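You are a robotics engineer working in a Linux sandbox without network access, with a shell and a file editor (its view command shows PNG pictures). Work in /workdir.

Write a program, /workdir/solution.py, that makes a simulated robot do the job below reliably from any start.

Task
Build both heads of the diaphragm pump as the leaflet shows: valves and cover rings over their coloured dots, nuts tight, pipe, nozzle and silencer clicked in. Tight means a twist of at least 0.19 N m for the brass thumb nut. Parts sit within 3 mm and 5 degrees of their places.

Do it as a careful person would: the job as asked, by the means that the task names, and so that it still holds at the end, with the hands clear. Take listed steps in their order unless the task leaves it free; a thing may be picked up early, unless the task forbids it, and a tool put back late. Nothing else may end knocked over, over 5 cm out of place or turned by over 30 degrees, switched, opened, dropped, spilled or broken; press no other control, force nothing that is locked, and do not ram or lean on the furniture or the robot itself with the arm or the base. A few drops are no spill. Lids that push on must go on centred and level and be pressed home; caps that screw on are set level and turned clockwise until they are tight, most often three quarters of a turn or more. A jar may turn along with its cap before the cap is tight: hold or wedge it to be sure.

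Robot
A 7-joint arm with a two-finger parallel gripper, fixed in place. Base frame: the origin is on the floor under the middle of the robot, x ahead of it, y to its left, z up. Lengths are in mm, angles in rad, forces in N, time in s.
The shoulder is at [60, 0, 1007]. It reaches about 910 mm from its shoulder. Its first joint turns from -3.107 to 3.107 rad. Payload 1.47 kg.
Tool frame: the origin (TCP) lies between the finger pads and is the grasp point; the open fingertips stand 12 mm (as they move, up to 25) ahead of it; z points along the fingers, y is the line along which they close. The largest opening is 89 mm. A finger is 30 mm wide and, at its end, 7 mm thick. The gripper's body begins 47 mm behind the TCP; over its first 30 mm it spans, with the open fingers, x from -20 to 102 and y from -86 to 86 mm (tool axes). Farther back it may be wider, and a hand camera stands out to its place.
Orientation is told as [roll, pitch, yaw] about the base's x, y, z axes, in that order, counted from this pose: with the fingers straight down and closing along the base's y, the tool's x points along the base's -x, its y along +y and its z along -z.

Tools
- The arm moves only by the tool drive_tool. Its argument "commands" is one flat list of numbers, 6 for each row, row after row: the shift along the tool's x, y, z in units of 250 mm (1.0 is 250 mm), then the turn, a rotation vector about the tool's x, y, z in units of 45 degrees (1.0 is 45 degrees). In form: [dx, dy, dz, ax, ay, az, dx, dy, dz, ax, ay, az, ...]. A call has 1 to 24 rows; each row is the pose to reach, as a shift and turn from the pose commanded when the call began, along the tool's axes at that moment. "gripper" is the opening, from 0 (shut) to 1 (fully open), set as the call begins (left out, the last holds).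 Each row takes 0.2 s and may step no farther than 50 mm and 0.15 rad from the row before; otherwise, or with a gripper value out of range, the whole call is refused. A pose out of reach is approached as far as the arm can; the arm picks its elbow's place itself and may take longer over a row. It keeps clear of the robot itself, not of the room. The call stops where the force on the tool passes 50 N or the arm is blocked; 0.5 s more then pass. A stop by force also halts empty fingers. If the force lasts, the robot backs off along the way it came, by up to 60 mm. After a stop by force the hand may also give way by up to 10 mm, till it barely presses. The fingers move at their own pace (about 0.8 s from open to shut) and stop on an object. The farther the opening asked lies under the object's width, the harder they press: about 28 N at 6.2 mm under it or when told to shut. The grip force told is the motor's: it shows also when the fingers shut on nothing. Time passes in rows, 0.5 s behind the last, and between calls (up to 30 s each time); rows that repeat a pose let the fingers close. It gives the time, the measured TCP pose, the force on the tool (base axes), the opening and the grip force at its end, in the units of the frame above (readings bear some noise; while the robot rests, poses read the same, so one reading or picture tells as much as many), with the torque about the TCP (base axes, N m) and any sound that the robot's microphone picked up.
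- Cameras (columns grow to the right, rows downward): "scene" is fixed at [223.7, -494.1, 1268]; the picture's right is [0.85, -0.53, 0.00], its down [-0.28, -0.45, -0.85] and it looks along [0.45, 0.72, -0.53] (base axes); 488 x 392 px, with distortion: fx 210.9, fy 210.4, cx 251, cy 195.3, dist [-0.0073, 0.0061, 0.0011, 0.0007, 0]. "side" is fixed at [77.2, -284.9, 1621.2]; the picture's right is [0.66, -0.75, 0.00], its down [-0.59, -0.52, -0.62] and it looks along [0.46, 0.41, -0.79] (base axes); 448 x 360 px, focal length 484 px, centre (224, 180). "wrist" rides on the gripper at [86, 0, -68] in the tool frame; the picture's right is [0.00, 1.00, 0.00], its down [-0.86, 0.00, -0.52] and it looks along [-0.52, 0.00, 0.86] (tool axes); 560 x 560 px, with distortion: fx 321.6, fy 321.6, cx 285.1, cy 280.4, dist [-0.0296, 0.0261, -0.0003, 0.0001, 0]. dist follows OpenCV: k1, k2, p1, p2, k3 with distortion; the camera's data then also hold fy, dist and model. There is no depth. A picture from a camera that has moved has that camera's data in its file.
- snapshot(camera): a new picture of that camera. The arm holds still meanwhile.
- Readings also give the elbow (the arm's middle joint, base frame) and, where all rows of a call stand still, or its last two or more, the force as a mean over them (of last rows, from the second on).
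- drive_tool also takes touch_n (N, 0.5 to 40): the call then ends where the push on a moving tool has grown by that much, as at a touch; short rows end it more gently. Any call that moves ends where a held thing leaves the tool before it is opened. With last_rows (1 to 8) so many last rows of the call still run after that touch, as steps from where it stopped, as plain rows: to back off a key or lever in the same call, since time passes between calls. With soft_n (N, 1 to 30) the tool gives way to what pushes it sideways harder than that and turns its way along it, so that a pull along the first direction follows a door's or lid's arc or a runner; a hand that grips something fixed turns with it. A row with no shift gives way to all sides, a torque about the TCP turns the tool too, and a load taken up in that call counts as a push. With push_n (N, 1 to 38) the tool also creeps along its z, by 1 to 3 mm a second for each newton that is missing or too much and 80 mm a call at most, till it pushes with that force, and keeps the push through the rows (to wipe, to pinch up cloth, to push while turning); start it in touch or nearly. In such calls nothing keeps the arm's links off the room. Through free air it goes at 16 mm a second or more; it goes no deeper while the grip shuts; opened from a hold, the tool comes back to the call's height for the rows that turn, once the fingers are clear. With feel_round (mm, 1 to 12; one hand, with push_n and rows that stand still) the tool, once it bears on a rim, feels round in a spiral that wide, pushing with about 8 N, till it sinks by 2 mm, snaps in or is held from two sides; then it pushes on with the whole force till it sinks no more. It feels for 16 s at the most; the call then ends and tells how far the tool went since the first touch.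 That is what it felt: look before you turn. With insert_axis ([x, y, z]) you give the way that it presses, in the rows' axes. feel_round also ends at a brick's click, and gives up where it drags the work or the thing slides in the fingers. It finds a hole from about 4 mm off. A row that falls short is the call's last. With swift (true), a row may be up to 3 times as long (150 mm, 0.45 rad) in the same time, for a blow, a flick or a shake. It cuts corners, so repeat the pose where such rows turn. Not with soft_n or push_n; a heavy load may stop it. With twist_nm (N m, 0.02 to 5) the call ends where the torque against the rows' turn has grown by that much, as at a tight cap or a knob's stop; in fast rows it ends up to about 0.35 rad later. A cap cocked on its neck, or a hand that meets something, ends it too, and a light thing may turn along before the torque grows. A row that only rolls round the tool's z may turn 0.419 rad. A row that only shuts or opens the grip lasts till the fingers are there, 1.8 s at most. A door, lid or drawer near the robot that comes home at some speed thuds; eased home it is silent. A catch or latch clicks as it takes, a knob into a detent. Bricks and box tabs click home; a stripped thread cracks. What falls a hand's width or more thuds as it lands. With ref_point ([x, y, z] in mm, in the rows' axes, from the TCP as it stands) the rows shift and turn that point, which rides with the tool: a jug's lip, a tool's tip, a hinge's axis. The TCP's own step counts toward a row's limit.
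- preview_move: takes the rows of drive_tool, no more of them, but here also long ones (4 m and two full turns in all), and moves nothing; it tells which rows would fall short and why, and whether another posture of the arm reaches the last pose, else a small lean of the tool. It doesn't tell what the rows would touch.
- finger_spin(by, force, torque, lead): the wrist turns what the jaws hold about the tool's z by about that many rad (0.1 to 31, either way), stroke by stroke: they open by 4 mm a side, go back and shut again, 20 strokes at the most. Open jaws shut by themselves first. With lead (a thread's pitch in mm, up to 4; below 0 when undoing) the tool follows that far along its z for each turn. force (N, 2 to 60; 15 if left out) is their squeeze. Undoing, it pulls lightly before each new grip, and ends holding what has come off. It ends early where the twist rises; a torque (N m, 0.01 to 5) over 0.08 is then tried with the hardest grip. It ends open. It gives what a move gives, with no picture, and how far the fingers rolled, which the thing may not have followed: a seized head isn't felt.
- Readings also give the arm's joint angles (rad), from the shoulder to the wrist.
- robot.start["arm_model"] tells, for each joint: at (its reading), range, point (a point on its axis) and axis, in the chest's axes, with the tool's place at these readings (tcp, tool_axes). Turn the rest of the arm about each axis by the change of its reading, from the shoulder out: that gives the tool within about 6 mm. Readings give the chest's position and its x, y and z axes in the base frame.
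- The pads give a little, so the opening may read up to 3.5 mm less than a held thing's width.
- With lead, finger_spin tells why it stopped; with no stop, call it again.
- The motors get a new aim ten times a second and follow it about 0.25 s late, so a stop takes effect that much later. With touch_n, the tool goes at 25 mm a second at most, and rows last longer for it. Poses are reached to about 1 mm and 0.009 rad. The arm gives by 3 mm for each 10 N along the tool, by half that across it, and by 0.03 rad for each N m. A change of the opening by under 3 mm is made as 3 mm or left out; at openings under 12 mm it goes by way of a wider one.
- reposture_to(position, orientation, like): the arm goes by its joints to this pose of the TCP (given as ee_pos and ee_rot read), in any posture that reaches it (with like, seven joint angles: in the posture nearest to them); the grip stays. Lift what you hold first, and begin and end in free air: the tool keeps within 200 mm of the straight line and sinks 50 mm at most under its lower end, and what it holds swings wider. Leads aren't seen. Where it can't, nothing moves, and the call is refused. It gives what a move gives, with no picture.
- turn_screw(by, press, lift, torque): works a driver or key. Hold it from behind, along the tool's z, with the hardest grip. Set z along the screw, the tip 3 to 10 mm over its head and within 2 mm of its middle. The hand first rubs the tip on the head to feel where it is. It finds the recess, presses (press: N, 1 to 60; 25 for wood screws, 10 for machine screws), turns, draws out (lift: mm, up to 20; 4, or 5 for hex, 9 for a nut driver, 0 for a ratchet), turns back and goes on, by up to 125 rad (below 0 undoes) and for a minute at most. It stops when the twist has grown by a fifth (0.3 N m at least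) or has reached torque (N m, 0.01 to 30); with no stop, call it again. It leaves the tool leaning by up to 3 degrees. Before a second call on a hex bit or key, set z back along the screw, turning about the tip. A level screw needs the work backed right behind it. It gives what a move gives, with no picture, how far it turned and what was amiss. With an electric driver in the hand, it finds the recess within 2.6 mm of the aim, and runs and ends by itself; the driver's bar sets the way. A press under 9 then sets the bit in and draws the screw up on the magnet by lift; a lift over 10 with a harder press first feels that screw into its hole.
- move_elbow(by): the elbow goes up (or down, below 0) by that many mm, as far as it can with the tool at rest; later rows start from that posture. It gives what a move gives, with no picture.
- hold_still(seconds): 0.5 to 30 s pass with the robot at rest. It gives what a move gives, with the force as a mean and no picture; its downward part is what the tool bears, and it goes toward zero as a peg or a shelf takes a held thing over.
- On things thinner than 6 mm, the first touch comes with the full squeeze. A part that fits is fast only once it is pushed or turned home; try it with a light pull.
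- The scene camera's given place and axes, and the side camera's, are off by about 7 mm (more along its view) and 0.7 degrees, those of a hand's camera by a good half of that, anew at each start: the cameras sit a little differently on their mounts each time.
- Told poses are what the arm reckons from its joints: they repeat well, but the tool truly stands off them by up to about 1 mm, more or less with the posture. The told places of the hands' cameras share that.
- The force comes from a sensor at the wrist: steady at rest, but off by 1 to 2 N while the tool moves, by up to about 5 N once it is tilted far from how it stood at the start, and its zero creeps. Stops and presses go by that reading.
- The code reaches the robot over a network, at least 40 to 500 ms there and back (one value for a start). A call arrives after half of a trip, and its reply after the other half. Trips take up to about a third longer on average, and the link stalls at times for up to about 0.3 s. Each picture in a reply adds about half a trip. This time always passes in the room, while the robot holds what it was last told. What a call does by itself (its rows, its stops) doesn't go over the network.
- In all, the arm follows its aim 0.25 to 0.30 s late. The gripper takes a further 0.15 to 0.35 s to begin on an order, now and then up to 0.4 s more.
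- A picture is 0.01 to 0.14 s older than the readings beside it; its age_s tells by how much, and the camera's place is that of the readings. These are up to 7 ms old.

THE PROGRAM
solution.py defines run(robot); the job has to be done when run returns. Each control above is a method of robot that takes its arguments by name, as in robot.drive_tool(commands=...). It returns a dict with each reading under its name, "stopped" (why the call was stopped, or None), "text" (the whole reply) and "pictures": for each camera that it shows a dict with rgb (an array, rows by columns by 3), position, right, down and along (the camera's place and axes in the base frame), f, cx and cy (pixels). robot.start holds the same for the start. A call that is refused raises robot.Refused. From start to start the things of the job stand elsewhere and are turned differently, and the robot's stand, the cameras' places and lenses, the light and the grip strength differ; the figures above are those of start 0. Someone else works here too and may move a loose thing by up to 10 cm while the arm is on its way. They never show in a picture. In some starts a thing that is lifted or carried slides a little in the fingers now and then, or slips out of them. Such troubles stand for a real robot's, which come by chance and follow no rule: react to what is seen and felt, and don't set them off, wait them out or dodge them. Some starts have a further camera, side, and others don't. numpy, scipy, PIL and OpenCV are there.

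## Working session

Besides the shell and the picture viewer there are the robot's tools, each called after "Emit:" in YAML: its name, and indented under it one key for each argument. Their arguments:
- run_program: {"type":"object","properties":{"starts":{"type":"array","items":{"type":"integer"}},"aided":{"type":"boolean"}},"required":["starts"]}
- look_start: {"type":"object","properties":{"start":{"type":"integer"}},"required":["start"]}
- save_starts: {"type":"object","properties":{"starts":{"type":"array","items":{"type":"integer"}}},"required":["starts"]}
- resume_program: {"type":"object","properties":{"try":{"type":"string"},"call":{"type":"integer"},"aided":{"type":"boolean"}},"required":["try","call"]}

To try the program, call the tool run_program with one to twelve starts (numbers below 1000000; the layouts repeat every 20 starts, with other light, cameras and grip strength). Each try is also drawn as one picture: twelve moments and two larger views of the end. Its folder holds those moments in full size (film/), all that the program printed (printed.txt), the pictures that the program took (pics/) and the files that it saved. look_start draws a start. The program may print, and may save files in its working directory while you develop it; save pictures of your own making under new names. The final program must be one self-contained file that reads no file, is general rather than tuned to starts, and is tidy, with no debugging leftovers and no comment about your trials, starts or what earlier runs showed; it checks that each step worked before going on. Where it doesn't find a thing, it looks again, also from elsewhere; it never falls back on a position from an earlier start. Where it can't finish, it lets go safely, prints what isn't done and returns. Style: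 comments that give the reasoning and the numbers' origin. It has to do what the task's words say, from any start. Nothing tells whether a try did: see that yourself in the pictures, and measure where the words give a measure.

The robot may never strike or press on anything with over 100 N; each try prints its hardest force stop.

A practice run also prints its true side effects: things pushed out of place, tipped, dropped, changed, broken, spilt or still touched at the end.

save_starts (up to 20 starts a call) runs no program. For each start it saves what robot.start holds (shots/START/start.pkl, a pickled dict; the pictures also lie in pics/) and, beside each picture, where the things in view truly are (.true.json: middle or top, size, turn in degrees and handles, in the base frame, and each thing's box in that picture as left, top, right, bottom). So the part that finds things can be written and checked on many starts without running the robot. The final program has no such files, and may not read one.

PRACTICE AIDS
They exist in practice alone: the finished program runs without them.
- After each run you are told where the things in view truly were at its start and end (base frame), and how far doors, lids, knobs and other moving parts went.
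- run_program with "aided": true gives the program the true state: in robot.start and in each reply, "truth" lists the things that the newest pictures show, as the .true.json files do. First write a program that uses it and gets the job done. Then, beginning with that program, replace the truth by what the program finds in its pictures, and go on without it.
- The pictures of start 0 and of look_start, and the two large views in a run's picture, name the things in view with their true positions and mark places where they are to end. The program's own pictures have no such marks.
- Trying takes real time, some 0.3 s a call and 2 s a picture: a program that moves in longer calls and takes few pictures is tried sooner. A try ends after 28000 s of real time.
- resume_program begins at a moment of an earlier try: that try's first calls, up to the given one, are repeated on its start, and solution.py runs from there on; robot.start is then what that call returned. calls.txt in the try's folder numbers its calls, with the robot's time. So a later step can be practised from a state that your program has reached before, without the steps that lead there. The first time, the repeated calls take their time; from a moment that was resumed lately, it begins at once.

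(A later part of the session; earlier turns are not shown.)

```bash
cd /workdir && cat src/35_finding.py
```

```text
# ---------------------------------------------------------------------------
# Finding things: colour patterns matched with a top view made of several pictures
# ---------------------------------------------------------------------------

MAP_LOW, MAP_HIGH = np.array([120.0, -600.0]), np.array([1000.0, 740.0])      # all that the arm can reach


def shade_and_hue(tones, weights):
    """Log colours as brightness, red-green and yellow-blue."""
    mix = np.array([[1 / 3, 1 / 3, 1 / 3], [1, -1, 0], [0.5, 0.5, -1]]) * np.array(weights)[:, None]
    return (tones @ mix.T).astype(np.float32)


def bench_tone(views):
    """The log colour of the bench: the commonest one above the fingers, found by mean shift."""
    tones = np.concatenate([np.log(view.rgb[:400:6, ::6].reshape(-1, 3) + 8) for view in views])
    mode = np.median(tones, axis=0)
    for _ in range(4):
        distance = np.linalg.norm(shade_and_hue(tones - mode, (0.3, 1, 1)), axis=1)
        mode = np.median(tones[distance < np.percentile(distance, 30)], axis=0)
    return mode


def top_view(views, bench, pattern, others, supports):
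    """Log colours over the bench's, on a grid at the pattern's height over the bench and the supports.

    Only what lies at that height shows alike in all the pictures, so their
    median keeps it and blurs the rest.
    """
    cell = pattern.cell
    x, y = np.meshgrid(*(np.arange(low, high, cell) for low, high in zip(MAP_LOW, MAP_HIGH)))
    grid = np.stack([x, y, ground(x, y, bench, supports) + pattern.height], axis=-1)
    coarse = grid[::int(8 / cell), ::int(8 / cell)]
    layers = []
    for view in views:
        pixels = view.project(grid)
        seen = view.shows(coarse.reshape(-1, 3), others).reshape(coarse.shape[:2]).astype(np.uint8)
        seen = cv2.resize(cv2.erode(seen, np.ones((3, 3))), x.shape[::-1], interpolation=cv2.INTER_NEAREST)
        layer = np.log(sample(cv2.GaussianBlur(view.rgb, (0, 0), cell / 4), pixels, cv2.INTER_LINEAR) + 8)
        layer[(seen == 0) | (pixels[..., 1] > 470)] = np.nan
        layers.append(layer)
    layers = np.sort(layers, axis=0)
    count = np.maximum(np.sum(~np.isnan(layers), axis=0, keepdims=True), 1)
    median = sum(np.take_along_axis(layers, middle, 0)[0] for middle in ((count - 1) // 2, count // 2)) / 2
    return np.nan_to_num(median - bench_tone(views))


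def match_pattern(views, pattern, bench, others, supports=()):
    """For each cell of the top view, the pattern's best score (1 is perfect) and its yaw there.

    The score is Dice's, 2 a.b / (a.a + b.b), over the pattern and a border of
    bench round it; the mean brightness is left out.
    """
    cell = pattern.cell
    seen = shade_and_hue(top_view(views, bench, pattern, others, supports), pattern.weights)
    energy = np.sum(seen ** 2, axis=-1)
    half = int((pattern.radius + pattern.border) / cell) + 1
    fine = np.arange(-3 * half - 1, 3 * half + 2) * cell / 3
    x, y = np.meshgrid(fine, fine)
    best, yaws = np.full(energy.shape, -1, np.float32), np.zeros(energy.shape)

    def shrunk(image):
        return cv2.resize(image.astype(np.float32), (2 * half + 1,) * 2, interpolation=cv2.INTER_AREA)

    def summed(image, kernel):
        return cv2.filter2D(image, -1, kernel, borderType=cv2.BORDER_CONSTANT)

    # One step of yaw moves the pattern's farthest corner by two cells.
    for yaw in np.arange(0, pattern.period or 0.01, 2 / half):
        colours, window = pattern.paint(x * np.cos(yaw) + y * np.sin(yaw), y * np.cos(yaw) - x * np.sin(yaw))
        wanted, window = shade_and_hue(np.log(shrunk(colours) / 100), pattern.weights), shrunk(window)
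        wanted[..., 0] -= np.average(wanted[..., 0], weights=window)
        common = sum(summed(seen[..., i], wanted[..., i] * window) for i in range(3))
        score = 2 * common / (summed(energy, window) - summed(seen[..., 0], window) ** 2 / window.sum()
                              + np.sum(wanted ** 2 * window[..., None]))
        yaws[score > best] = yaw
        best = np.maximum(best, score)
    return best, yaws


def peaks(scores, yaws, pattern, bench, least):
    """Scores and poses of the local best matches, the best first."""
    size = 2 * int(min(pattern.radius, 25) / pattern.cell) + 1
    rows, columns = np.nonzero((scores > least) & (scores == cv2.dilate(scores, np.ones((size, size)))))
    found = [(scores[row, column], frame(*MAP_LOW + pattern.cell * np.array([column, row]), bench, yaws[row, column]))
             for row, column in zip(rows, columns)]
    return sorted(found, key=itemgetter(0), reverse=True)


def candidates(views, pattern, bench, least, others=()):
    return peaks(*match_pattern(views, pattern, bench, others), pattern, bench, least)


def remoteness(pose, anchors):
    """A penalty for lying far from all the anchors.

    The kit lies within about 340 mm of the crankcase or the tray. Another job's
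    things, some of which look like parts, begin about 480 mm from them.
    """
    return max(min(apart(pose, anchor) for anchor in anchors) - 320, 0) / 250


def find(views, shape, pattern, bench, others, anchors):
    """Merits and upright poses where both the colours and the edges suit, the likeliest first."""
    spread = [4, 4, 0, 0, 0, 0.05 if pattern.period else 0]
    free = [(score - remoteness(pose, anchors), pose) for score, pose in candidates(views, pattern, bench, 0.45, others)
            if clearance(raised(pose, 5)[None, :3, 3], others, 5) == 5]
    rated = []
    for score, pose in sorted(free, key=itemgetter(0), reverse=True)[:16]:
        fit = Fit(views, shape, pose, spread, others, reaches=(4, 3, 2, 1.5))
        # Real things reach a sum of 1.2 (in blurred pictures) to 1.9.
        if score + fit.share > 1.05:
            rated.append((score + fit.share, fit.pose))
    found = []
    for merit, pose in sorted(rated, key=itemgetter(0), reverse=True):
        log("   candidate", pose[:2, 3], np.degrees(wrap(yaw_of(pose))), merit)  #DEV
        if all(apart(pose, other) > pattern.radius for _, other in found):
            found.append((merit, pose))
    return found


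def find_leaflet(views, bench, others, case):
    """It faces the robot from up to 300 mm behind the crankcase; other leaflets and the wall's foot lie farther off.

    Its long margin tells little about where it lies along it, so the fit starts from several places.
    """
    guesses = [(score - max(apart(pose, case) - 300, 0) / 150, pose)
               for score, pose in candidates(views, LEAFLET_PATTERN, bench, 0.5, others)
               if np.cos(yaw_of(pose) + PI / 2 - bearing(pose[:3, 3])) > 0.5]
    rated = []
    for (score, pose), x in product(sorted(guesses, key=itemgetter(0), reverse=True)[:3], (0, -25, 25, -50, 50)):
        fit = Fit(views, LEAFLET, pose @ frame(x) @ LEAFLET_LEAN, [15, 8, 0, 0, 0, 0.05], others, inverse(LEAFLET_LEAN),
                  reaches=(12, 8, 5, 3, 2))
        rated.append((score + fit.share, fit.pose))
    log("   leaflet", [(pose[:2, 3].round(), round(float(merit), 2)) for merit, pose in rated])  #DEV
    # The leaflet reaches a sum of 1.15 to 1.65.
    return [pose for merit, pose in sorted(rated, key=itemgetter(0), reverse=True)[:1] if merit > 1]


# ---------------------------------------------------------------------------
# Finding how a part lies, whichever way it has fallen
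# ---------------------------------------------------------------------------

def edge_maps(view, blur):
    """For eight directions: how near each pixel is to an edge across it; 1 on the edge, fading over blur px."""
    across, down = (cv2.Sobel(view.tones, cv2.CV_32F, *order) for order in ((1, 0), (0, 1)))
    slope = np.sqrt(np.mean((across + 1j * down) ** 2, axis=2))
    # Sobel's weights sum to 8; slopes of 3 are grain.
    edges = cv2.Canny(np.int16(slope.real), np.int16(slope.imag), 8 * 3, 8 * 5, L2gradient=True) > 0
    maps = []
    for direction in np.arange(8) * PI / 8:
        suits = edges & (np.abs(np.cos(np.angle(slope) - direction)) > np.cos(0.35))
        maps.append(np.exp(-0.5 * (cv2.distanceTransform(np.uint8(~suits), cv2.DIST_L2, 3) / blur) ** 2))
    return np.array(maps)


def resting(kind, attitude):
    """The part in that attitude, touching the plane z = 0 with its middle over the origin."""
    pose = attitude @ frame(*-kind.middle)
    return raised(pose, -apply(pose, kind.shape.skin)[:, 2].min())


def attitudes(kind):
    """A round part may point anywhere; the others lie on one of their faces, or lean a little from it."""
    step = min(0.3, 7 / kind.radius)
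    if not kind.period:
        return [frame(yaw=yaw) @ tilted(tilt) for tilt in np.linspace(0, PI, 13)
                for yaw in np.arange(0, 2 * PI, step / max(np.sin(tilt), 0.01))]
    faces = [tilted(tilts[0]) for tilts in kind.rests] + [tilted(0, PI / 2)] * kind.is_plate
    return [frame(yaw=yaw) @ tilted(*lean) @ face for face in faces for yaw in np.arange(0, 2 * PI, step)
            for lean in ((0, 0), (0.3, 0), (-0.3, 0), (0, 0.3), (0, -0.3))]


def is_vacant(points, taken):
    """Whether a part's middle could lie at these points; no two parts' middles (taken) come within 9 mm."""
    return np.linalg.norm(points[..., None, :] - taken, axis=-1).min(axis=-1, initial=9) >= 9


def rough_poses(views, kind, foot, taken):
    """The poses that put most of the part's edges near the pictures' edges.

    They lie round foot, a point on its support; it may also have sunk into a hole.
    """
    step = 1.5 + kind.radius / 12
    shifts = step * np.array(list(product(range(-4, 5), range(-4, 5), range(-5, 5))))
    maps = [edge_maps(view, 0.5 * step * view.focal[0] / np.linalg.norm(view.eye - foot)) for view in views]
    offsets = [np.rint(view.project(foot + shifts) - view.project(foot)).astype(int) for view in views]
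    rated = []
    for attitude in attitudes(kind):
        pose, total, count = frame(*foot) @ resting(kind, attitude), 0, 0
        for view, nearness, offset in zip(views, maps, offsets):
            _, pixels, normals = view.edges_of(kind.shape, pose)
            direction = np.rint(np.arctan2(normals[:, 1], normals[:, 0]) * 8 / PI).astype(int) % 8
            rows, columns = nearness.shape[1:]
            index = (direction * rows * columns + np.rint(pixels).astype(int) @ (1, columns))[:, None]
            total += nearness.take(index + offset @ (1, columns), mode="clip").sum(axis=0)
            count += len(pixels)
        total *= is_vacant(apply(pose, kind.middle) + shifts, taken)
        rated.append((total.max() / max(count, 1), frame(*shifts[total.argmax()]) @ pose))
    return [pose for _, pose in sorted(rated, key=itemgetter(0), reverse=True)[:16]]


def level_pivot(kind, pose):
    """A level frame at the part's middle, given in the part's own."""
    return inverse(pose) @ frame(*apply(pose, kind.middle), yaw_of(pose))


def locate(views, kind, foot, bench, others, taken):
    """The best fit of the part near foot. Upside down it differs only by a few edges, so both ways up are tried."""
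    def fitted(pose):
        fit = Fit(views, kind.shape, pose, [3, 3, 3, 0.2, 0.2, 0.2], others, frame(*kind.middle), (6, 4, 3, 2, 1.5))
        if foot_of(kind, fit.pose)[2] > bench - 1.5:
            return fit
        # Sunk into the bench, the wrong way up might suit better than the right one.
        pose = settled(kind, fit.pose, bench)
        return Fit(views, kind.shape, pose, [2, 2, 0.1, 0, 0, 0.05], others, level_pivot(kind, pose), (3, 2, 1.5))

    def hits_over_misses(fit):
        return fit.count * (fit.share - 0.6)

    best = max(map(fitted, rough_poses(views, kind, foot, taken)), key=hits_over_misses)
    flipped = fitted(best.pose @ kind.flip)
    log("   located", kind.name, [(apply(f.pose, kind.middle), round(np.degrees(lean_of(f.pose))), round(float(f.share), 2), f.count) for f in (best, flipped)])  #DEV
    return max(best, flipped, key=hits_over_misses)


def settled(kind, pose, bench):
    """The pose without a fit's noise: a face that is nearly level is level, and what nearly touches the bench does."""
    if kind.is_reversible and lean_of(pose) > PI / 2:
        pose = pose @ kind.flip
    # A round part's x is made level.
    turn = (pose if kind.period else frame(yaw=np.arctan2(pose[0, 2], -pose[1, 2])) @ tilted(lean_of(pose)))[:3, :3]
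    up = max([*turn.T, *-turn.T], key=itemgetter(2))
    if up[2] > np.cos(0.1):
        turn = Rotation.from_rotvec(np.cross(up, (0, 0, 1))).as_matrix() @ turn
    pose = pose_of(apply(pose, kind.middle) - turn @ kind.middle, turn)
    gap = foot_of(kind, pose)[2] - bench
    return raised(pose, -gap) if gap < 2.5 else pose


def foot_of(kind, pose):
    """The point under the part's middle that is as low as its lowest."""
    return np.r_[apply(pose, kind.middle)[:2], apply(pose, kind.shape.skin)[:, 2].min()]


def colours_suit(views, kind, pose):
    """Whether the part's red marks look red and its green marks green, taken together."""
    redness = 0
    for points, sign in kind.marks:
        for view in views:
            colours = sample(view.rgb, view.project(apply(pose, points))[None], cv2.INTER_LINEAR)
            redness += sign * np.mean(shade_and_hue(np.log(colours + 8), (1, 1, 1))[..., 1])
    return redness >= 0
```

```bash
cd /workdir && cat src/40_arm.py src/50_planning.py
```

```text
# ---------------------------------------------------------------------------
# The arm
# ---------------------------------------------------------------------------

FULL_GAP = 89.0
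EMPTY_GAP = 7.0                         # wider than a stud, narrower than any part
FINGERS_DOWN = np.diag([-1.0, 1.0, -1.0])
SHOULDER = np.array([60.0, 0.0, 1007.0])
SHORTEST, LONGEST = 150.0, 635.0        # the usual stretch, short of the folded and the straight arm (649)
LIGHT_TOUCH = 4.5                       # N; the reading is off by up to 2 N while the tool moves
FOREARM = surface(*post(0, 0, -250, 50, 60)[0], 40)
GIVE = np.array([0.15, 0.15, 0.3])      # mm for each N, by the data sheet


class Trouble(Exception):
    """A step did not go as it should."""


def tip_reach(gap):
    """How far the fingertips stand ahead of the TCP.

    The fingers swing on 55 mm links: 12 mm when open, 25 mm at the most.
    """
    return np.sqrt(55 ** 2 - (gap / 2 - 9) ** 2) - 30


@lru_cache(maxsize=None)
def hand_shape(gap):
    """The fingers and the body in the tool frame; the fingers' steps were measured by touch."""
    tip, pad, widest = tip_reach(gap), gap / 2, 66 + 0.23 * gap
    solids = box((-20, -widest, -77), (20, widest, -47))
    for below, above, thick, wide in ((0, 6, 7, 15), (6, 42, 16, 15), (42, 55, 24, 20),
                                      (55, 59, 32, 20), (59, 63, 40, 20), (63, tip + 47, 48, 20)):
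        outer = min(pad + thick, widest)
        if above > below:
            solids += box((-wide, pad, tip - above), (wide, outer, tip - below))
            solids += box((-wide, -outer, tip - above), (wide, -pad, tip - below))
    return Shape([], solids)


def hand_solids(gap):
    """The fingers, the body and the camera's bracket; the housing (felt at x = -56); the camera and the wrist."""
    return (hand_shape(gap).solids + box((20, -20, -77), (110, 20, -62)), box((-61, -62, -140), (45, 62, -77)),
            box((45, -20, -122), (110, 20, -77)) + box((-61, -62, -290), (45, 62, -140)))


@lru_cache(maxsize=None)
def hand_points(gap):
    """Points on the whole hand; near the fingers they are too close together to miss a stud."""
    return np.concatenate([surface(*solid, spacing)
                           for solids, spacing in zip(hand_solids(gap), (5, 7, 15)) for solid in solids])


@lru_cache(maxsize=None)
def fingertip_points(gap):
    return hand_points(gap)[hand_points(gap)[:, 2] > tip_reach(gap) - 12]


@lru_cache(maxsize=None)
def hand_corners(gap):
    return np.concatenate([surface(*solid, 1000) for solids in hand_solids(gap) for solid in solids])


def tool_pose(position, yaw, pitch=0.0, roll=0.0):
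    """The fingers point down; the camera looks toward yaw, and straight down at a pitch of 0.54."""
    return pose_of(position, Rotation.from_euler("ZYX", [yaw, pitch, roll]).as_matrix() @ FINGERS_DOWN)


def tool_angles(pose):
    """Yaw, pitch and roll."""
    return Rotation.from_matrix(pose[:3, :3] @ FINGERS_DOWN).as_euler("ZYX")


def bearing(position):
    return np.arctan2(position[1] - SHOULDER[1], position[0] - SHOULDER[0])


def radius_of(pose):
    return np.linalg.norm(pose[:2, 3] - SHOULDER[:2])


def angle_about(axis, start, end):
    return np.arctan2(axis @ np.cross(start, end), start @ end)


def posture(pose):
    """The joint angles for a tool pose with the elbow straight up, and the stretch of the two long links.

    Lengths and bends are from the arm's model. The forearm ends 76 mm off the
    tool's axis, on a side that depends on its own direction, hence the rounds.
    """
    upper_arm, forearm = 297.7, 351.2
    fingers, wrist = pose[:3, 2], apply(pose, (0, 0, -246.7)) - SHOULDER
    ahead = unit(wrist * [1, 1, 0])
    for _ in range(5):
        outward = unit(ahead - (ahead @ fingers) * fingers)
        end = wrist - 76 * outward
        stretch, turn = np.linalg.norm(end), np.arctan2(end[1], end[0])
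        at_shoulder, at_wrist = (np.arccos(np.clip((a * a + stretch ** 2 - b * b) / (2 * a * stretch), -1, 1))
                                 for a, b in ((upper_arm, forearm), (forearm, upper_arm)))
        slope = np.arccos(end[2] / stretch)
        upper, lower = slope - at_shoulder - 0.177, slope + at_wrist + 0.2225
        ahead = np.array([np.sin(lower) * np.cos(turn), np.sin(lower) * np.sin(turn), np.cos(lower)])
    roll = angle_about(ahead, np.array([-np.sin(turn), np.cos(turn), 0]), np.cross(ahead, fingers))
    return np.array([turn, upper, 0, lower - upper, roll, np.arccos(ahead @ fingers),
                     angle_about(fingers, outward, pose[:3, 0])]), stretch


def is_easy(pose):
    """Whether the arm holds the pose freely.

    Leaning back by 0.75, the elbow meets the mast on the robot's stand. The wrist
    locks where the sixth joint is straight and flips over beyond that; the seventh stops at 3.05.
    """
    joints, stretch = posture(pose)
    return (SHORTEST <= stretch <= LONGEST + 6 and joints[1] > -0.68
            and abs(joints[4]) < 1.7 and 0.3 < joints[5] < 2.6 and abs(joints[6]) < 2.9)


def arm_points(pose, gap):
    """Points on the hand, and on a forearm 120 mm thick, which comes low when the hand leans."""
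    turn, upper, _, bend = posture(pose)[0][:4]
    forearm = frame(yaw=turn) @ tilted(0, upper + bend)
    outward = unit(forearm[:3, 2] - (forearm[:3, 2] @ pose[:3, 2]) * pose[:3, 2])
    forearm[:3, 3] = apply(pose, (0, 0, -246.7)) - 76 * outward
    return np.vstack([apply(pose, hand_points(round(gap))), apply(forearm, FOREARM)])


def drawn_in(pose, by):
    """The pose moved toward the robot on the level."""
    angle = bearing(pose[:3, 3])
    return frame(-by * np.cos(angle), -by * np.sin(angle)) @ pose


def within_reach(pose):
    """The pose moved toward the robot or away from it, as far as the arm's stretch needs."""
    for _ in range(3):
        stretch = posture(pose)[1]
        pose = drawn_in(pose, stretch - np.clip(stretch, SHORTEST + 5, LONGEST))
    return pose


def aimed_at(point, distance, wrist, pitch):
    """The tool pose whose camera looks at point from that distance, with about that angle in the last joint."""
    camera = tool_pose((0, 0, 0), bearing(point) + PI - wrist, pitch) @ MOUNT
    return within_reach(frame(*(point - distance * camera[:3, 2] - camera[:3, 3])) @ camera @ inverse(MOUNT))


def path_between(start, goal, step, turn_step=0.12):
    """Poses on a straight line up to goal; the hand turns the way that the last joint allows."""
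    angles = tool_angles(start)
    change, shift = tool_angles(goal) - angles, goal[:3, 3] - start[:3, 3]
    joints = posture(goal)[0] - posture(start)[0]
    change[0] = joints[0] - joints[6] + wrap(change[0] - joints[0] + joints[6])
    # The wrist, 250 mm behind the tool, cuts 3 mm off the arc where the fingers' direction turns by 0.3.
    lean = max(np.linalg.norm(pose[:2, 2]) for pose in (start, goal))
    sway = np.linalg.norm(change * (lean, 1, 1))
    count = int(np.ceil(max(np.linalg.norm(shift) / step, np.linalg.norm(change) / turn_step, sway / 0.3, 1)))
    return [tool_pose(start[:3, 3] + shift * share, *(angles + change * share))
            for share in np.arange(1, count + 1) / count]


class Arm:
    """Moves by absolute poses.

    Rows count from the commanded pose, which is kept as aim: the arm lands
    within 0.3 mm of it at random, so correcting by the readings would only add noise.
    """

    def __init__(self, robot):
        self.robot = robot
        self.correction = np.eye(4)
        self.holds = False      # whether a part should be in the fingers
        self.snaps = 0          # how many push fits have been heard to snap
        # The tool's reading stands a steady millimetre or so off the pose that
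        # the pictures tell; the first pictures measure that offset.
        self.offsets, self.offset = [], np.zeros(6)
        self.note(robot.start)

    def note(self, reply, aim=None):
        """Takes in a reply's readings. Returns why the call was stopped, or None."""
        self.reply = reply
        self.gap = reply["finger_gap"]
        self.force = np.array(reply["contact_force"], float)
        self.snaps += "snap" in str(reply.get("heard"))
        turn = Rotation.from_rotvec(self.offset[3:]) * Rotation.from_euler("xyz", reply["ee_rot"])
        self.pose = pose_of(np.array(reply["ee_pos"]) + self.offset[:3], turn.as_matrix() @ FINGERS_DOWN)
        self.aim = self.pose if aim is None or reply.get("stopped") else aim
        if self.holds and (self.gap < EMPTY_GAP or "left the tool" in (reply.get("stopped") or "")):
            self.holds = False
            raise Trouble("the part slipped out of the fingers")
        return reply.get("stopped")

    @property
    def position(self):
        return self.pose[:3, 3]

    def look(self):
        """A picture, once the arm has come to rest."""
        self.note(self.robot.hold_still(seconds=0.5), self.aim)
        view = View(self.robot.snapshot(camera="wrist")["pictures"]["wrist"], self.gap, self.correction)
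        read = Rotation.from_euler("xyz", self.reply["ee_rot"]).as_matrix() @ FINGERS_DOWN
        self.offsets.append(np.r_[view.tool[:3, 3] - self.reply["ee_pos"],
                                  Rotation.from_matrix(view.tool[:3, :3] @ read.T).as_rotvec()])
        log("    offset", self.offsets[-1] * [1, 1, 1, 1000, 1000, 1000])  #DEV
        self.pose = view.tool
        return view

    def drive(self, poses, **options):
        """One call through these poses. Returns why it stopped early, or None."""
        back = inverse(self.aim)
        rows = [np.r_[step[:3, 3] / 250, Rotation.from_matrix(step[:3, :3]).as_rotvec() / (PI / 4)]
                for step in (back @ pose for pose in poses)]
        reply = self.robot.drive_tool(commands=np.ravel(rows).tolist(), **options)
        is_short = "out of reach" in reply["text"]
        stopped = self.note(reply, None if is_short or "push_n" in options else poses[-1])
        log("   drive", len(rows), options, self.position, self.position - poses[-1][:3, 3], self.force, self.gap, np.array(self.reply["joint angles"])[[2, 3, 6]], extra(self.reply))  #DEV
        if is_short:
            raise Trouble("a pose was out of reach")
        return stopped

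    def move(self, goal, step=40.0, **options):
        """Goes to goal, step mm a row. Returns why it stopped early, or None."""
        while True:
            path = path_between(self.aim, goal, step)
            # The last pose is repeated, so that the lagging arm has arrived when it is read.
            stopped = self.drive(path + path[-1:] if len(path) < 24 else path[:22], **options)
            if stopped or len(path) < 24:
                return stopped

    def go(self, goal, step=40.0, **options):
        """A move on which nothing should be met."""
        stopped = self.move(goal, step, **options)
        if stopped:
            raise Trouble(f"a move was stopped: {stopped}")

    def shift(self, by):
        """Shifts the aim, so that a push which is already there is kept."""
        return self.drive([frame(*by) @ self.aim] * 2)

    def set_gap(self, gap):
        self.drive([self.aim], gripper=float(np.clip(gap / FULL_GAP, 0, 1)))

    def swing(self, goal):
        """Goes to goal by the joints. Rows would let the elbow drift sideways and down."""
        self.offset = np.mean(self.offsets, axis=0) if self.offsets else self.offset
        read = pose_of(goal[:3, 3] - self.offset[:3], Rotation.from_rotvec(-self.offset[3:]).as_matrix() @ goal[:3, :3])
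        try:
            stopped = self.note(self.robot.reposture_to(
                position=read[:3, 3].tolist(), orientation=tool_angles(read)[::-1].tolist(),
                like=posture(goal)[0].tolist()), goal)
        except self.robot.Refused:
            # Close to the robot there may be no way by the joints; rows steer the elbow round the mast.
            stopped = self.move(goal)
        log("   swing", self.position, self.position - goal[:3, 3], self.gap, np.array(self.reply["joint angles"]) - posture(goal)[0], self.reply["clock"], extra(self.reply))  #DEV
        if stopped:
            raise Trouble(f"a move was stopped: {stopped}")

    def glide(self, goal):
        """Swings to goal in legs so short that they stay within about 6 mm of the straight line."""
        for pose in path_between(self.aim, goal, 120, 0.9):
            self.swing(pose)


# ---------------------------------------------------------------------------
# Choosing grips
# ---------------------------------------------------------------------------

HOVER = 25      # mm between the fingertips and a part while the camera looks at it
# The robot's own column, as wide as it looks in the pictures.
COLUMN = (Shape([], post(30, 0, 0, 1100, 110)), np.eye(4))


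class Grip:
    """A way to hold a part: tool is the tool's pose in the part's frame, width what the fingers close on."""

    def __init__(self, kind, tool, width, margin, cost, is_upright=False, suits_fitting=False):
        self.kind, self.tool, self.width = kind, tool, width
        self.is_upright, self.suits_fitting = is_upright, suits_fitting
        self.opening, self.release = round(width + 2 * margin), round(width + 6)
        self.cost = cost + 0.4 * (6 - margin)

    def retreat(self, pose, room):
        """The shift that takes the fingertips room mm clear of the part at pose.

        It goes straight up, or else along the fingers, which may reach under the part.
        """
        tool = pose @ self.tool
        way = np.array([0, 0, 1.0]) if self.is_upright else -tool[:3, 2]
        depth = np.max((apply(pose, self.kind.shape.skin) - apply(tool, (0, 0, tip_reach(self.width)))) @ way)
        return frame(*way * (depth + room))


@lru_cache(maxsize=None)
def upright_grips(kind):
    """The grips from above, the best first. The fingers close along the part's x (the pipe's y).

    The cost rises as the hold gets shallower, more slanted or more off
    centre. Only the plates can be taken off centre or with a roll.
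    """
    grips = []
    rolls, alongs = ((0, -0.12, 0.12), (0, -25, 25)) if kind.is_plate else ((0,), (0,))
    yaws = (0,) if kind is PIPE else (PI / 2, -PI / 2) if kind.period == 2 * PI else (PI / 2,)
    pitches = np.arange(-5, 6) * 0.15
    for tips, margin, pitch, roll, along, yaw in product(kind.tips, (6, 3), pitches, rolls, alongs, yaws):
        # A rolled hand keeps its lower finger 2 mm off the bench.
        height = max(tips, 2 + abs(np.sin(roll)) * (kind.width / 2 + margin + 7))
        # A pitched hand moves sideways till the part is near the fingertips' lower corner.
        shift = along + np.clip(27 * pitch, -8, 8)
        tool = tool_pose((0, 0, height), yaw, pitch, roll) @ frame(shift, 0, -tip_reach(kind.width))
        cost = 0.15 * (height - kind.tips[0]) + 6 * abs(pitch) + 20 * abs(roll) + 0.06 * abs(along)
        # A nut is spun about the tool's axis, so it has to be held square.
        suits_fitting = roll == 0 and along == 0 and abs(pitch) < (0.1 if kind is NUT else 0.2)
        grips.append(Grip(kind, tool, kind.width, margin, cost, True, suits_fitting))
    return sorted(grips, key=lambda grip: grip.cost)


def hold_grips(kind):
    """The grips from all round the holds; the hold lies depth mm up the pad and across mm off its middle."""
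    for (point, axis, width), angle in product(kind.holds, np.arange(0, 2 * PI, 0.1)):
        hold = frame(*point) @ tilted(0, PI / 4 * axis) @ tool_pose((0, 0, 0), PI / 2, angle)
        off_centre = np.linalg.norm(point - kind.middle) / kind.radius
        for across, depth, margin in product((0, -5, 5, -8, 8, -11, 11), (3.5, 5, 8, 13), (6, 3)):
            tool = hold.copy()
            tool[:3, 3] = apply(hold, (across, 0, depth - tip_reach(width)))
            yield Grip(kind, tool, width, margin, 8 + 2 * off_centre + 6 / depth + 0.06 * abs(across))


def lean_cost(tool, width, bench):
    """How awkward the hand's lean is; infinite if its shut fingers or its camera would touch the bench."""
    if tool[2, 2] > -0.3 or abs(tool[2, 1]) > 0.35:
        return np.inf
    lowest = tool[2, 3] + np.min(hand_corners(round(width)) @ tool[2, :3]) - bench
    return 2 * np.arccos(min(-tool[2, 2], 1)) ** 4 + np.exp(1.2 - lowest) if lowest > 1.2 else np.inf


def pose_cost(tool, gap, obstacles, target):
    """How awkward a tool pose is; infinite if it is out of reach or the hand would touch something.

    Everything stands on the bench, so the way straight down to a free pose is free too.
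    target is the place that the camera should see from 30 mm higher.
    """
    if not is_easy(tool):
        return np.inf
    room = clearances(arm_points(tool, gap), obstacles, 14)
    if np.any(room < 1):
        return np.inf
    eye = apply(raised(tool, 30), MOUNT[:3, 3])
    hidden = any(shape.hides(apply(inverse(pose), [target]), apply(inverse(pose), eye), 0)[0]
                 for shape, pose in obstacles)
    joints, stretch = posture(tool)
    return 3 * np.sum(np.exp(-room / 4)) + (joints[6] / 2.7) ** 4 + max(stretch - LONGEST, 0) + 3 * hidden


def passes_part(grip):
    """Whether the hand gets past the part itself, and the fingers then meet only its hold."""
    skin = apply(inverse(grip.tool), grip.kind.shape.skin)
    swept = np.vstack([skin + (0, 0, way) for way in range(0, 60, 6)])
    return grip.is_upright or not (hand_shape(grip.opening).distances(swept, 2)
                                   or hand_shape(round(grip.width + 3)).distances(skin, 0.5))


class Site:
    """A place where the hand takes or leaves a part, with the things round it.

    frames are those of the part that its symmetry makes equal.
    """

    def __init__(self, kind, pose, obstacles, bench, seat=None):
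        self.kind, self.pose, self.obstacles, self.bench, self.seat = kind, pose, obstacles, bench, seat
        self.frames = [pose @ frame(yaw=yaw) for yaw in np.arange(0, 2 * PI - 0.01, kind.period or PI / 24)]
        if kind.is_reversible and lean_of(pose) > 0.1:
            self.frames += [turned @ kind.flip for turned in self.frames]
        top = apply(pose, kind.shape.skin)[:, 2].max()
        self.target = np.r_[apply(pose, kind.middle)[:2], pose[2, 3] + seat.entry - kind.below + 1 if seat else top]
        self.neighbours = [thing for thing in obstacles if clearance(apply(pose, kind.shape.corners), [thing], 50) < 50]
        self.rated = {}

    def cost_of(self, grip, pose):
        tool, gap = pose @ grip.tool, grip.release if self.seat else grip.opening
        cost = lean_cost(tool, grip.width, self.bench)
        # Most grips fail at the fingertips, which are quick to test.
        if cost == np.inf or clearance(apply(tool, fingertip_points(gap)), self.neighbours, 1) < 1:
            return np.inf
        cost += pose_cost(tool, gap, self.obstacles, self.target)
        if cost < np.inf and not grip.is_upright:
            cost += pose_cost(grip.retreat(pose, HOVER) @ tool, gap, self.obstacles, self.target) / 4
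        return cost

    def rate(self, grip):
        """The cost of the grip here, and the part's frame in which it costs that."""
        if grip not in self.rated:
            self.rated[grip] = min(((self.cost_of(grip, pose), pose) for pose in self.frames), key=itemgetter(0))
        return self.rated[grip]


def pushing_poses(site, way):
    """Costs and tool poses in which the shut fingers stand just behind the part, to push it along the level way."""
    kind, foot = site.kind, foot_of(site.kind, site.pose)
    part = [(kind.shape, site.pose)]
    for yaw, pitch, roll in product(np.arange(12) * PI / 6, np.arange(-3, 4) * 0.33, np.arange(-2, 3) * 0.33):
        tool = tool_pose((0, 0, 0), np.arctan2(way[1], way[0]) + yaw, pitch, roll)
        tips = apply(tool, fingertip_points(0))
        lowest = np.r_[tips[tips[:, 2] < tips[:, 2].min() + 4, :2].mean(axis=0), tips[:, 2].min()]
        shift = foot + (0, 0, 2.5) - lowest
        while clearance(tips + shift, part, 2.5) < 2.5:
            shift -= 2 * way
        tool = frame(*shift) @ tool
        if apply(tool, hand_corners(0))[:, 2].min() > foot[2] + 2 and clearance(tips + shift, site.neighbours, 1) == 1:
            cost = 2 * np.arccos(min(-tool[2, 2], 1)) ** 4 + pose_cost(tool, 0, site.obstacles + part, site.target)
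            if cost < np.inf:
                yield cost, tool


class Plan:
    """The best upright grip that suits all the sites; poses are the part's frames there."""

    def __init__(self, sites):
        self.sites, self.cost, self.grip, self.poses = sites, np.inf, None, []
        is_fitting = any(site.seat for site in sites)
        for grip in upright_grips(sites[0].kind):
            if grip.suits_fitting or not is_fitting:
                cost = grip.cost
                for site in sites:
                    cost += site.rate(grip)[0] if cost < self.cost else 0
                if cost < self.cost:
                    self.cost, self.grip, self.poses = cost, grip, [site.rate(grip)[1] for site in sites]


@lru_cache(maxsize=None)
def ways_to_rest(kind):
    """For each of its rests: all (cost, grip, part's frame) to hold it so over the origin of a bare bench."""
    grips, ways = upright_grips(kind) + list(hold_grips(kind)), []
    for tilts in kind.rests:
        rated = []
        for choice, tilt in enumerate(tilts):
            pose = resting(kind, tilted(tilt))
            rated += [(grip.cost + choice + lean_cost(turned @ grip.tool, grip.width, 0), grip, turned)
                      for turned in (pose, pose @ frame(yaw=PI)) for grip in grips]
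        ways.append(sorted((way for way in rated if way[0] < np.inf), key=itemgetter(0)))
    return ways


def best_way(ways, site):
    """Of these ways to put a part down, the (grip, frame) that best suits taking it at site, or None."""
    least, best = np.inf, None
    for cost, grip, pose in ways:
        if cost < least and cost + site.rate(grip)[0] < least and passes_part(grip):
            least, best = cost + site.rate(grip)[0], (grip, pose)
    return best


@lru_cache(maxsize=None)
def turning_grips(kind, rest):
    """The best few grips to turn the part from that rest to the one before it, where nothing is in the way.

    A quarter turn needs the whole range of the hand: it leans about 60 degrees
    with the camera up, and about 30 with the camera down.
    """
    after, before = ways_to_rest(kind)[rest - 1:rest + 1]
    onward = {grip: cost for cost, grip, _ in reversed(after)}
    both = sorted(((cost + onward[grip], grip) for cost, grip, _ in before if grip in onward), key=itemgetter(0))
    return list(islice((grip for _, grip in both if passes_part(grip)), 8))
```

```bash
cd /workdir && cat src/60_bench.py
```

```text
# ---------------------------------------------------------------------------
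# What stands where
# ---------------------------------------------------------------------------

class Part:
    """A part that is not fitted yet; pocket is its place on the tray, as long as it stands there."""

    def __init__(self, kind, pose, pocket=None):
        self.kind, self.pose, self.pocket = kind, pose, pocket
        self.is_fast = False        # whether it has been screwed tight or has snapped in
        self.pressings = 0

    @property
    def is_upright(self):
        return lean_of(self.pose) < 0.1


def assembly_of(seats):
    shape = CASE
    for seat in seats:
        shape = shape.joined(seat.kind.shape, seat.offset)
    return shape


class Bench:
    """The poses of the crankcase, the tray, the leaflet and the parts.

    The loose parts' poses are known; the lost ones have the pose where they were last, or None.
    """

    def __init__(self):
        self.steps, self.fitted = leaflet_steps(), []
        self.z, self.case, self.tray, self.leaflets = BENCH_Z, None, None, []
        self.is_measured = False        # whether z and the camera have been calibrated
        self.loose, self.lost = [Part(kind, None, np.array([x, y, TRAY_H])) for kind, x, y in POCKETS], []
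        self.first_views, self.first_things, self.work_area = None, None, None
        self.searched = []      # places where a close look has found nothing
        self.barred = []        # poses at which a part could not be put down

    def open_seats(self):
        """Those of the first step that is not done."""
        steps = ([seat for seat in step if seat not in self.fitted] for step in self.steps)
        return next((seats for seats in steps if seats), [])

    def things(self, without=None, fitted=None):
        """The shapes and poses of all that the hand can pass over."""
        things = ([(assembly_of(self.fitted if fitted is None else fitted), self.case), (TRAY, self.tray)]
                  + [(part.kind.shape, part.pose) for part in self.loose if part is not without])
        return [(shape, pose) for shape, pose in things if pose is not None]

    def walls(self):
        """What the hand has to go round."""
        return [(LEAFLET, pose) for pose in self.leaflets] + [COLUMN]

    def obstacles(self, without=None, fitted=None):
        return self.things(without, fitted) + self.walls()

    def middles(self):
        return np.array([apply(part.pose, part.kind.middle) for part in self.loose]
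                        + [apply(self.case @ seat.pose, seat.kind.middle) for seat in self.fitted]).reshape(-1, 3)

    def take(self, part):
        self.loose, self.lost = ([other for other in parts if other is not part] for parts in (self.loose, self.lost))
        part.pocket = None

    def lose(self, part, pose):
        self.take(part)
        part.pose = pose
        self.lost.append(part)

    def leave(self, part, pose):
        self.take(part)
        part.pose = pose
        self.loose.append(part)

    # -- Reading a survey ---------------------------------------------------

    def find_case(self, views, correction):
        """Tries where it stood before, then the places that look like it, with the plates that it bears.

        The arm's errors differ with its posture, so each survey gets a camera
        correction of its own, which is returned.
        """
        plates = [item for seat in self.fitted if seat.kind.is_plate
                  for item in shifted(seat.kind.patches, seat.offset)]
        pattern = Pattern(CASE_PATCHES + plates, DECK + 20 * bool(plates), 4, 2 * PI, (0.6, 1, 1), border=3)
        guesses = [pose for _, pose in candidates(views, pattern, self.z, 0.3)[:40]]
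        for guess in guesses if self.case is None else [self.case] + guesses:
            found, case, share = calibrate(views, assembly_of(self.fitted), guess, correction, 1)
            log("   case?", guess[:2, 3], np.degrees(yaw_of(guess)), share, found[:3, 3])  #DEV
            # The pump shows over 0.8 of its edges, other places under 0.3.
            if share > 0.55:
                # A close look is better than a survey, which may be 3 mm off.
                if self.case is None or apart(case, self.case) > 4 or abs(yaw_of(inverse(case) @ self.case)) > 0.02:
                    self.case = frame(*case[:2, 3], self.z, yaw_of(case))
                return found
        raise Trouble("the crankcase was not found")

    def find_tray(self, views):
        """Finds the leaflet, and the tray with the parts that stand in it."""
        others = [(assembly_of(self.fitted), self.case)]
        self.leaflets = find_leaflet(views, self.z, others, self.case) or self.leaflets
        others += self.walls()
        parts, shape, patches = [part for part in self.loose if part.pocket is not None], TRAY, TRAY_PATCHES
        for part in parts:
            shape = shape.joined(part.kind.shape, part.pocket)
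            patches = patches + shifted(part.kind.patches, part.pocket)
        known = Fit(views, shape, self.tray, [3, 3, 0, 0, 0, 0.03], others) if self.tray is not None else None
        found = [(known.share, known.pose)] if known and known.share > 0.6 else find(
            views, shape, Pattern(patches, TRAY_H + 5, 4, 2 * PI), self.z, others, [self.case])
        if not found:
            raise Trouble("the tray was not found")
        self.tray = found[0][1]
        for part in parts:
            part.pose = self.tray @ frame(*part.pocket)

    def standing(self, views, kind):
        """Merits and poses of what looks like an upright part of that kind, and is not on the map."""
        return find(views, kind.shape, kind.pattern, self.z, self.obstacles(), (self.case, self.tray))

    def find_parts(self, views):
        """Finds the parts as they were laid out; the larger go first, since they bear spots like the small ones."""
        wanted = [seat.kind for step in self.steps for seat in step]
        for kind in (BLUE_COVER, SILVER_COVER, BLOCK, NUT, GREEN_VALVE, RED_VALVE):
            log("  find", kind.name)  #DEV
            poses = [pose for _, pose in self.standing(views, kind)[:wanted.count(kind)]]
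            self.loose += [Part(kind, pose) for pose in poses]
            self.lost += [Part(kind, None) for _ in range(wanted.count(kind) - len(poses))]
        self.first_views, self.first_things = views, self.things()
        # Whatever lies within the ring of these things is bench.
        corners = [apply(pose, (s * 210, 0, 0))[:2] for pose in self.leaflets for s in SIDES]
        self.work_area = cv2.convexHull(np.float32([pose[:2, 3] for _, pose in self.first_things] + corners))

    def check_parts(self, views):
        """Gives up the parts that a later survey doesn't show in their places."""
        for part in list(self.loose):
            fit = Fit(views, part.kind.shape, part.pose, [2, 2, 0, 0, 0, 0.02], self.obstacles(part),
                      level_pivot(part.kind, part.pose), (3, 2, 1.5))
            log("   check", part.kind.name, part.pose[:2, 3], fit.step[:2], fit.share, fit.count)  #DEV
            if fit.share < 0.5 or np.linalg.norm(fit.step[:2]) > 4:
                self.lose(part, part.pose)

    def likely_feet(self, views, part):
        """Where to look for a lost part, the likeliest place first.

        That is where it seems to stand, or where its colours show now and didn't
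        at first, on the bench or on top of something, not far from where it was last.
        """
        pattern, things = part.kind.pattern, self.things()
        scores, yaws = match_pattern(views, pattern, self.z, things + self.walls(), things)
        first_things = self.first_things
        before, _ = match_pattern(self.first_views, pattern, self.z, first_things + self.walls(), first_things)
        scores -= 0.5 * np.maximum(cv2.dilate(before, np.ones((5, 5))), 0)
        last = None
        rated = [(merit - 0.8, pose[:3, 3]) for merit, pose in self.standing(views, part.kind)]
        if part.pose is not None:
            last = foot_of(part.kind, part.pose)
            last[2] = min(last[2], ground(last[:1], last[1:2], self.z, things)[0])
            seats = [self.case @ seat.pose for seat in self.open_seats() if seat.kind is part.kind]
            rated += [(0.3, last)] + [(0.6, foot_of(part.kind, seat)) for seat in seats if apart(seat, part.pose) < 8]
        for score, pose in peaks(scores, yaws, pattern, self.z, 0.15):
            if remoteness(pose, (self.case, self.tray)) < 0.5:
                foot = np.r_[pose[:2, 3], ground(pose[:1, 3], pose[1:2, 3], self.z, things)]
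                rated.append((score - (0 if last is None else np.linalg.norm(foot - last) / 800), foot))
        rated = [(score - 0.3 * sum(np.linalg.norm(foot - other) < 8 for other in self.searched), foot)
                 for score, foot in rated]
        log("   likely", part.kind.name, [(round(float(a), 2), b.round().tolist()) for a, b in sorted(rated, key=itemgetter(0), reverse=True)[:5]])  #DEV
        return [foot for _, foot in sorted(rated, key=itemgetter(0), reverse=True)]

    # -- Choosing the next move ---------------------------------------------

    def site_of(self, part, fitted=None):
        return Site(part.kind, part.pose, self.obstacles(part, fitted), self.z)

    def seat_site(self, seat, part):
        return Site(seat.kind, self.case @ seat.pose, self.obstacles(part), self.z, seat)

    def seat_under(self, part):
        """The open seat that the part has already entered, or None."""
        for seat in self.open_seats():
            off = inverse(self.case @ seat.pose) @ part.pose
            is_turned = part.kind.period and abs(wrap(yaw_of(off) * 2 * PI / part.kind.period)) > 0.2
            if (seat.kind is part.kind and part.is_upright and not is_turned
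                    and np.linalg.norm(off[:2, 3]) < 3.5 and off[2, 3] < seat.rest + 2.5):
                return seat
        return None

    def choose(self):
        """A part for an open seat, and the plan to fit it (None if it has to be moved aside first).

        A fallen part goes first; then the one nearest to the crankcase, since
        the heads will only grow over it. One that is awkward to take waits till its neighbours are gone.
        """
        seats = self.open_seats()
        parts = sorted((part for part in self.loose if any(seat.kind is part.kind for seat in seats)),
                       key=lambda part: (part.is_upright, clearance(part.pose[None, :3, 3], [(CASE, self.case)], 1000)))
        if not parts:
            raise Trouble(f"no {seats[0].kind.name} was found")
        options = []
        for part in parts:
            source = self.site_of(part)
            plan = min((Plan([source, self.seat_site(seat, part)]) for seat in seats if seat.kind is part.kind),
                       key=lambda plan: plan.cost)
            if not plan.grip and (not part.is_upright or Plan([source]).grip):
                return part, None
            if plan.grip and plan.grip.cost + source.rate(plan.grip)[0] < 4.5:
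                return part, plan
            options.append((part, plan))
        part, plan = min(options, key=lambda option: option[1].cost)
        return part, plan if plan.grip else None

    def crowded_part(self):
        """A part that is clearly easier to take now than when its step comes, or None."""
        for number, step in enumerate(self.steps):
            built = [seat for earlier in self.steps[:number] for seat in earlier]
            for part in self.loose:
                if part.pocket is None and part.kind in [seat.kind for seat in step]:
                    later = Plan([self.site_of(part, built)]).cost
                    if later > 3 and Plan([self.site_of(part)]).cost < later - 1:
                        return part
        return None

    def depth_inside(self, point):
        return cv2.pointPolygonTest(self.work_area, (float(point[0]), float(point[1])), True)

    def free_spots(self, part):
        """Costs and poses of spots with room round them, well inside the work area and easy to reach."""
        obstacles, rated = self.obstacles(part), []
        for x, y in product(range(0, 700, 20), range(-600, 600, 20)):
            spot, inside = frame(x, y, self.z), self.depth_inside((x, y))
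            if inside > 15 and 280 < radius_of(spot) < 640 and all(apart(spot, other) > 90 for other in self.barred):
                room = clearance(np.array([[x, y, self.z + 10]]), obstacles, min(inside + 60, 110))
                if room > part.kind.radius + 6:
                    rated.append((0.001 * apart(spot, part.pose) - 0.05 * room, spot))
        spots = []
        for cost, spot in sorted(rated, key=itemgetter(0)):
            if all(apart(spot, other) > 45 for _, other in spots):
                spots.append((cost, spot))
        return spots[:14]

    def place_for(self, part, grip, pose, rest=None):
        """The best place to leave the part from that grip, or None; pose is its frame over the bench's origin.

        With rest given, the next move counts too: fitting the part, or turning it further.
        """
        seat = next(seat for step in self.steps for seat in step if seat.kind is part.kind and seat not in self.fitted)
        obstacles, target = self.obstacles(part), self.seat_site(seat, part)
        sites = [(cost, Site(part.kind, spot @ frame(yaw=yaw) @ pose, obstacles, self.z))
                 for cost, spot in self.free_spots(part) for yaw in np.arange(16) * PI / 8]
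        rated = sorted(((cost + site.cost_of(grip, site.pose), site) for cost, site in sites), key=itemgetter(0))
        rated, options = [(cost, site) for cost, site in rated if cost < np.inf], []
        for cost, site in rated if rest is not None else ():
            if len(options) < 6:
                cost += (min(site.rate(onward)[0] for onward in turning_grips(part.kind, rest)) if rest
                         else Plan([site, target]).cost)
                options += [(cost, site)] if cost < np.inf else []
        return min(options or rated, key=itemgetter(0))[1].pose if rated else None

    def plan_aside(self, part):
        """A grip, and the part's frames where it lies and on a free spot; or None if it can't be taken.

        It ends as nearly upright as one grip can turn it.
        """
        source = self.site_of(part)
        for rest, ways in enumerate(ways_to_rest(part.kind)):
            grip, pose = best_way(ways, source) or (None, None)
            end = self.place_for(part, grip, pose, rest) if grip else None
            if end is not None:
                log("   aside plan", rest, grip.cost, source.rate(grip)[0], grip.width, [np.degrees(tool_angles(q @ grip.tool)).round() for q in (source.rate(grip)[1], end)])  #DEV
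                return grip, source.rate(grip)[1], end
        return None

    def plan_push(self, part):
        """The tool's poses before and after a push that slides the part toward the open, or None.

        It may glide along what it lies against, but not into it, nor out of the work area.
        """
        site, skin = self.site_of(part), apply(part.pose, part.kind.shape.skin)
        least_room, least_depth = clearance(skin, site.obstacles, 1) - 1.5, min(self.depth_inside(site.target), 15) - 2
        least, best = np.inf, None
        for angle in np.arange(16) * PI / 8:
            way = np.array([np.cos(angle), np.sin(angle), 0])
            for cost, start in pushing_poses(site, way):
                for length in range(10, 71, 10):
                    room, end = clearance(skin + length * way, site.obstacles, 50), frame(*length * way) @ start
                    if (room < least_room or self.depth_inside(site.target + length * way) < least_depth
                            or pose_cost(end, 0, site.obstacles, site.target) > 20):
                        break
                    if cost - 0.3 * room - 0.05 * length < least:
                        least, best = cost - 0.3 * room - 0.05 * length, (start, end)
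        return best

    def neighbours(self, part):
        """The loose parts that may keep the fingers off it, the nearest first."""
        skin = apply(part.pose, part.kind.shape.skin)
        rated = [(clearance(skin, [(other.kind.shape, other.pose)], 40), other) for other in self.loose]
        return [other for room, other in sorted(rated, key=itemgetter(0)) if room < 40 and other is not part]
```

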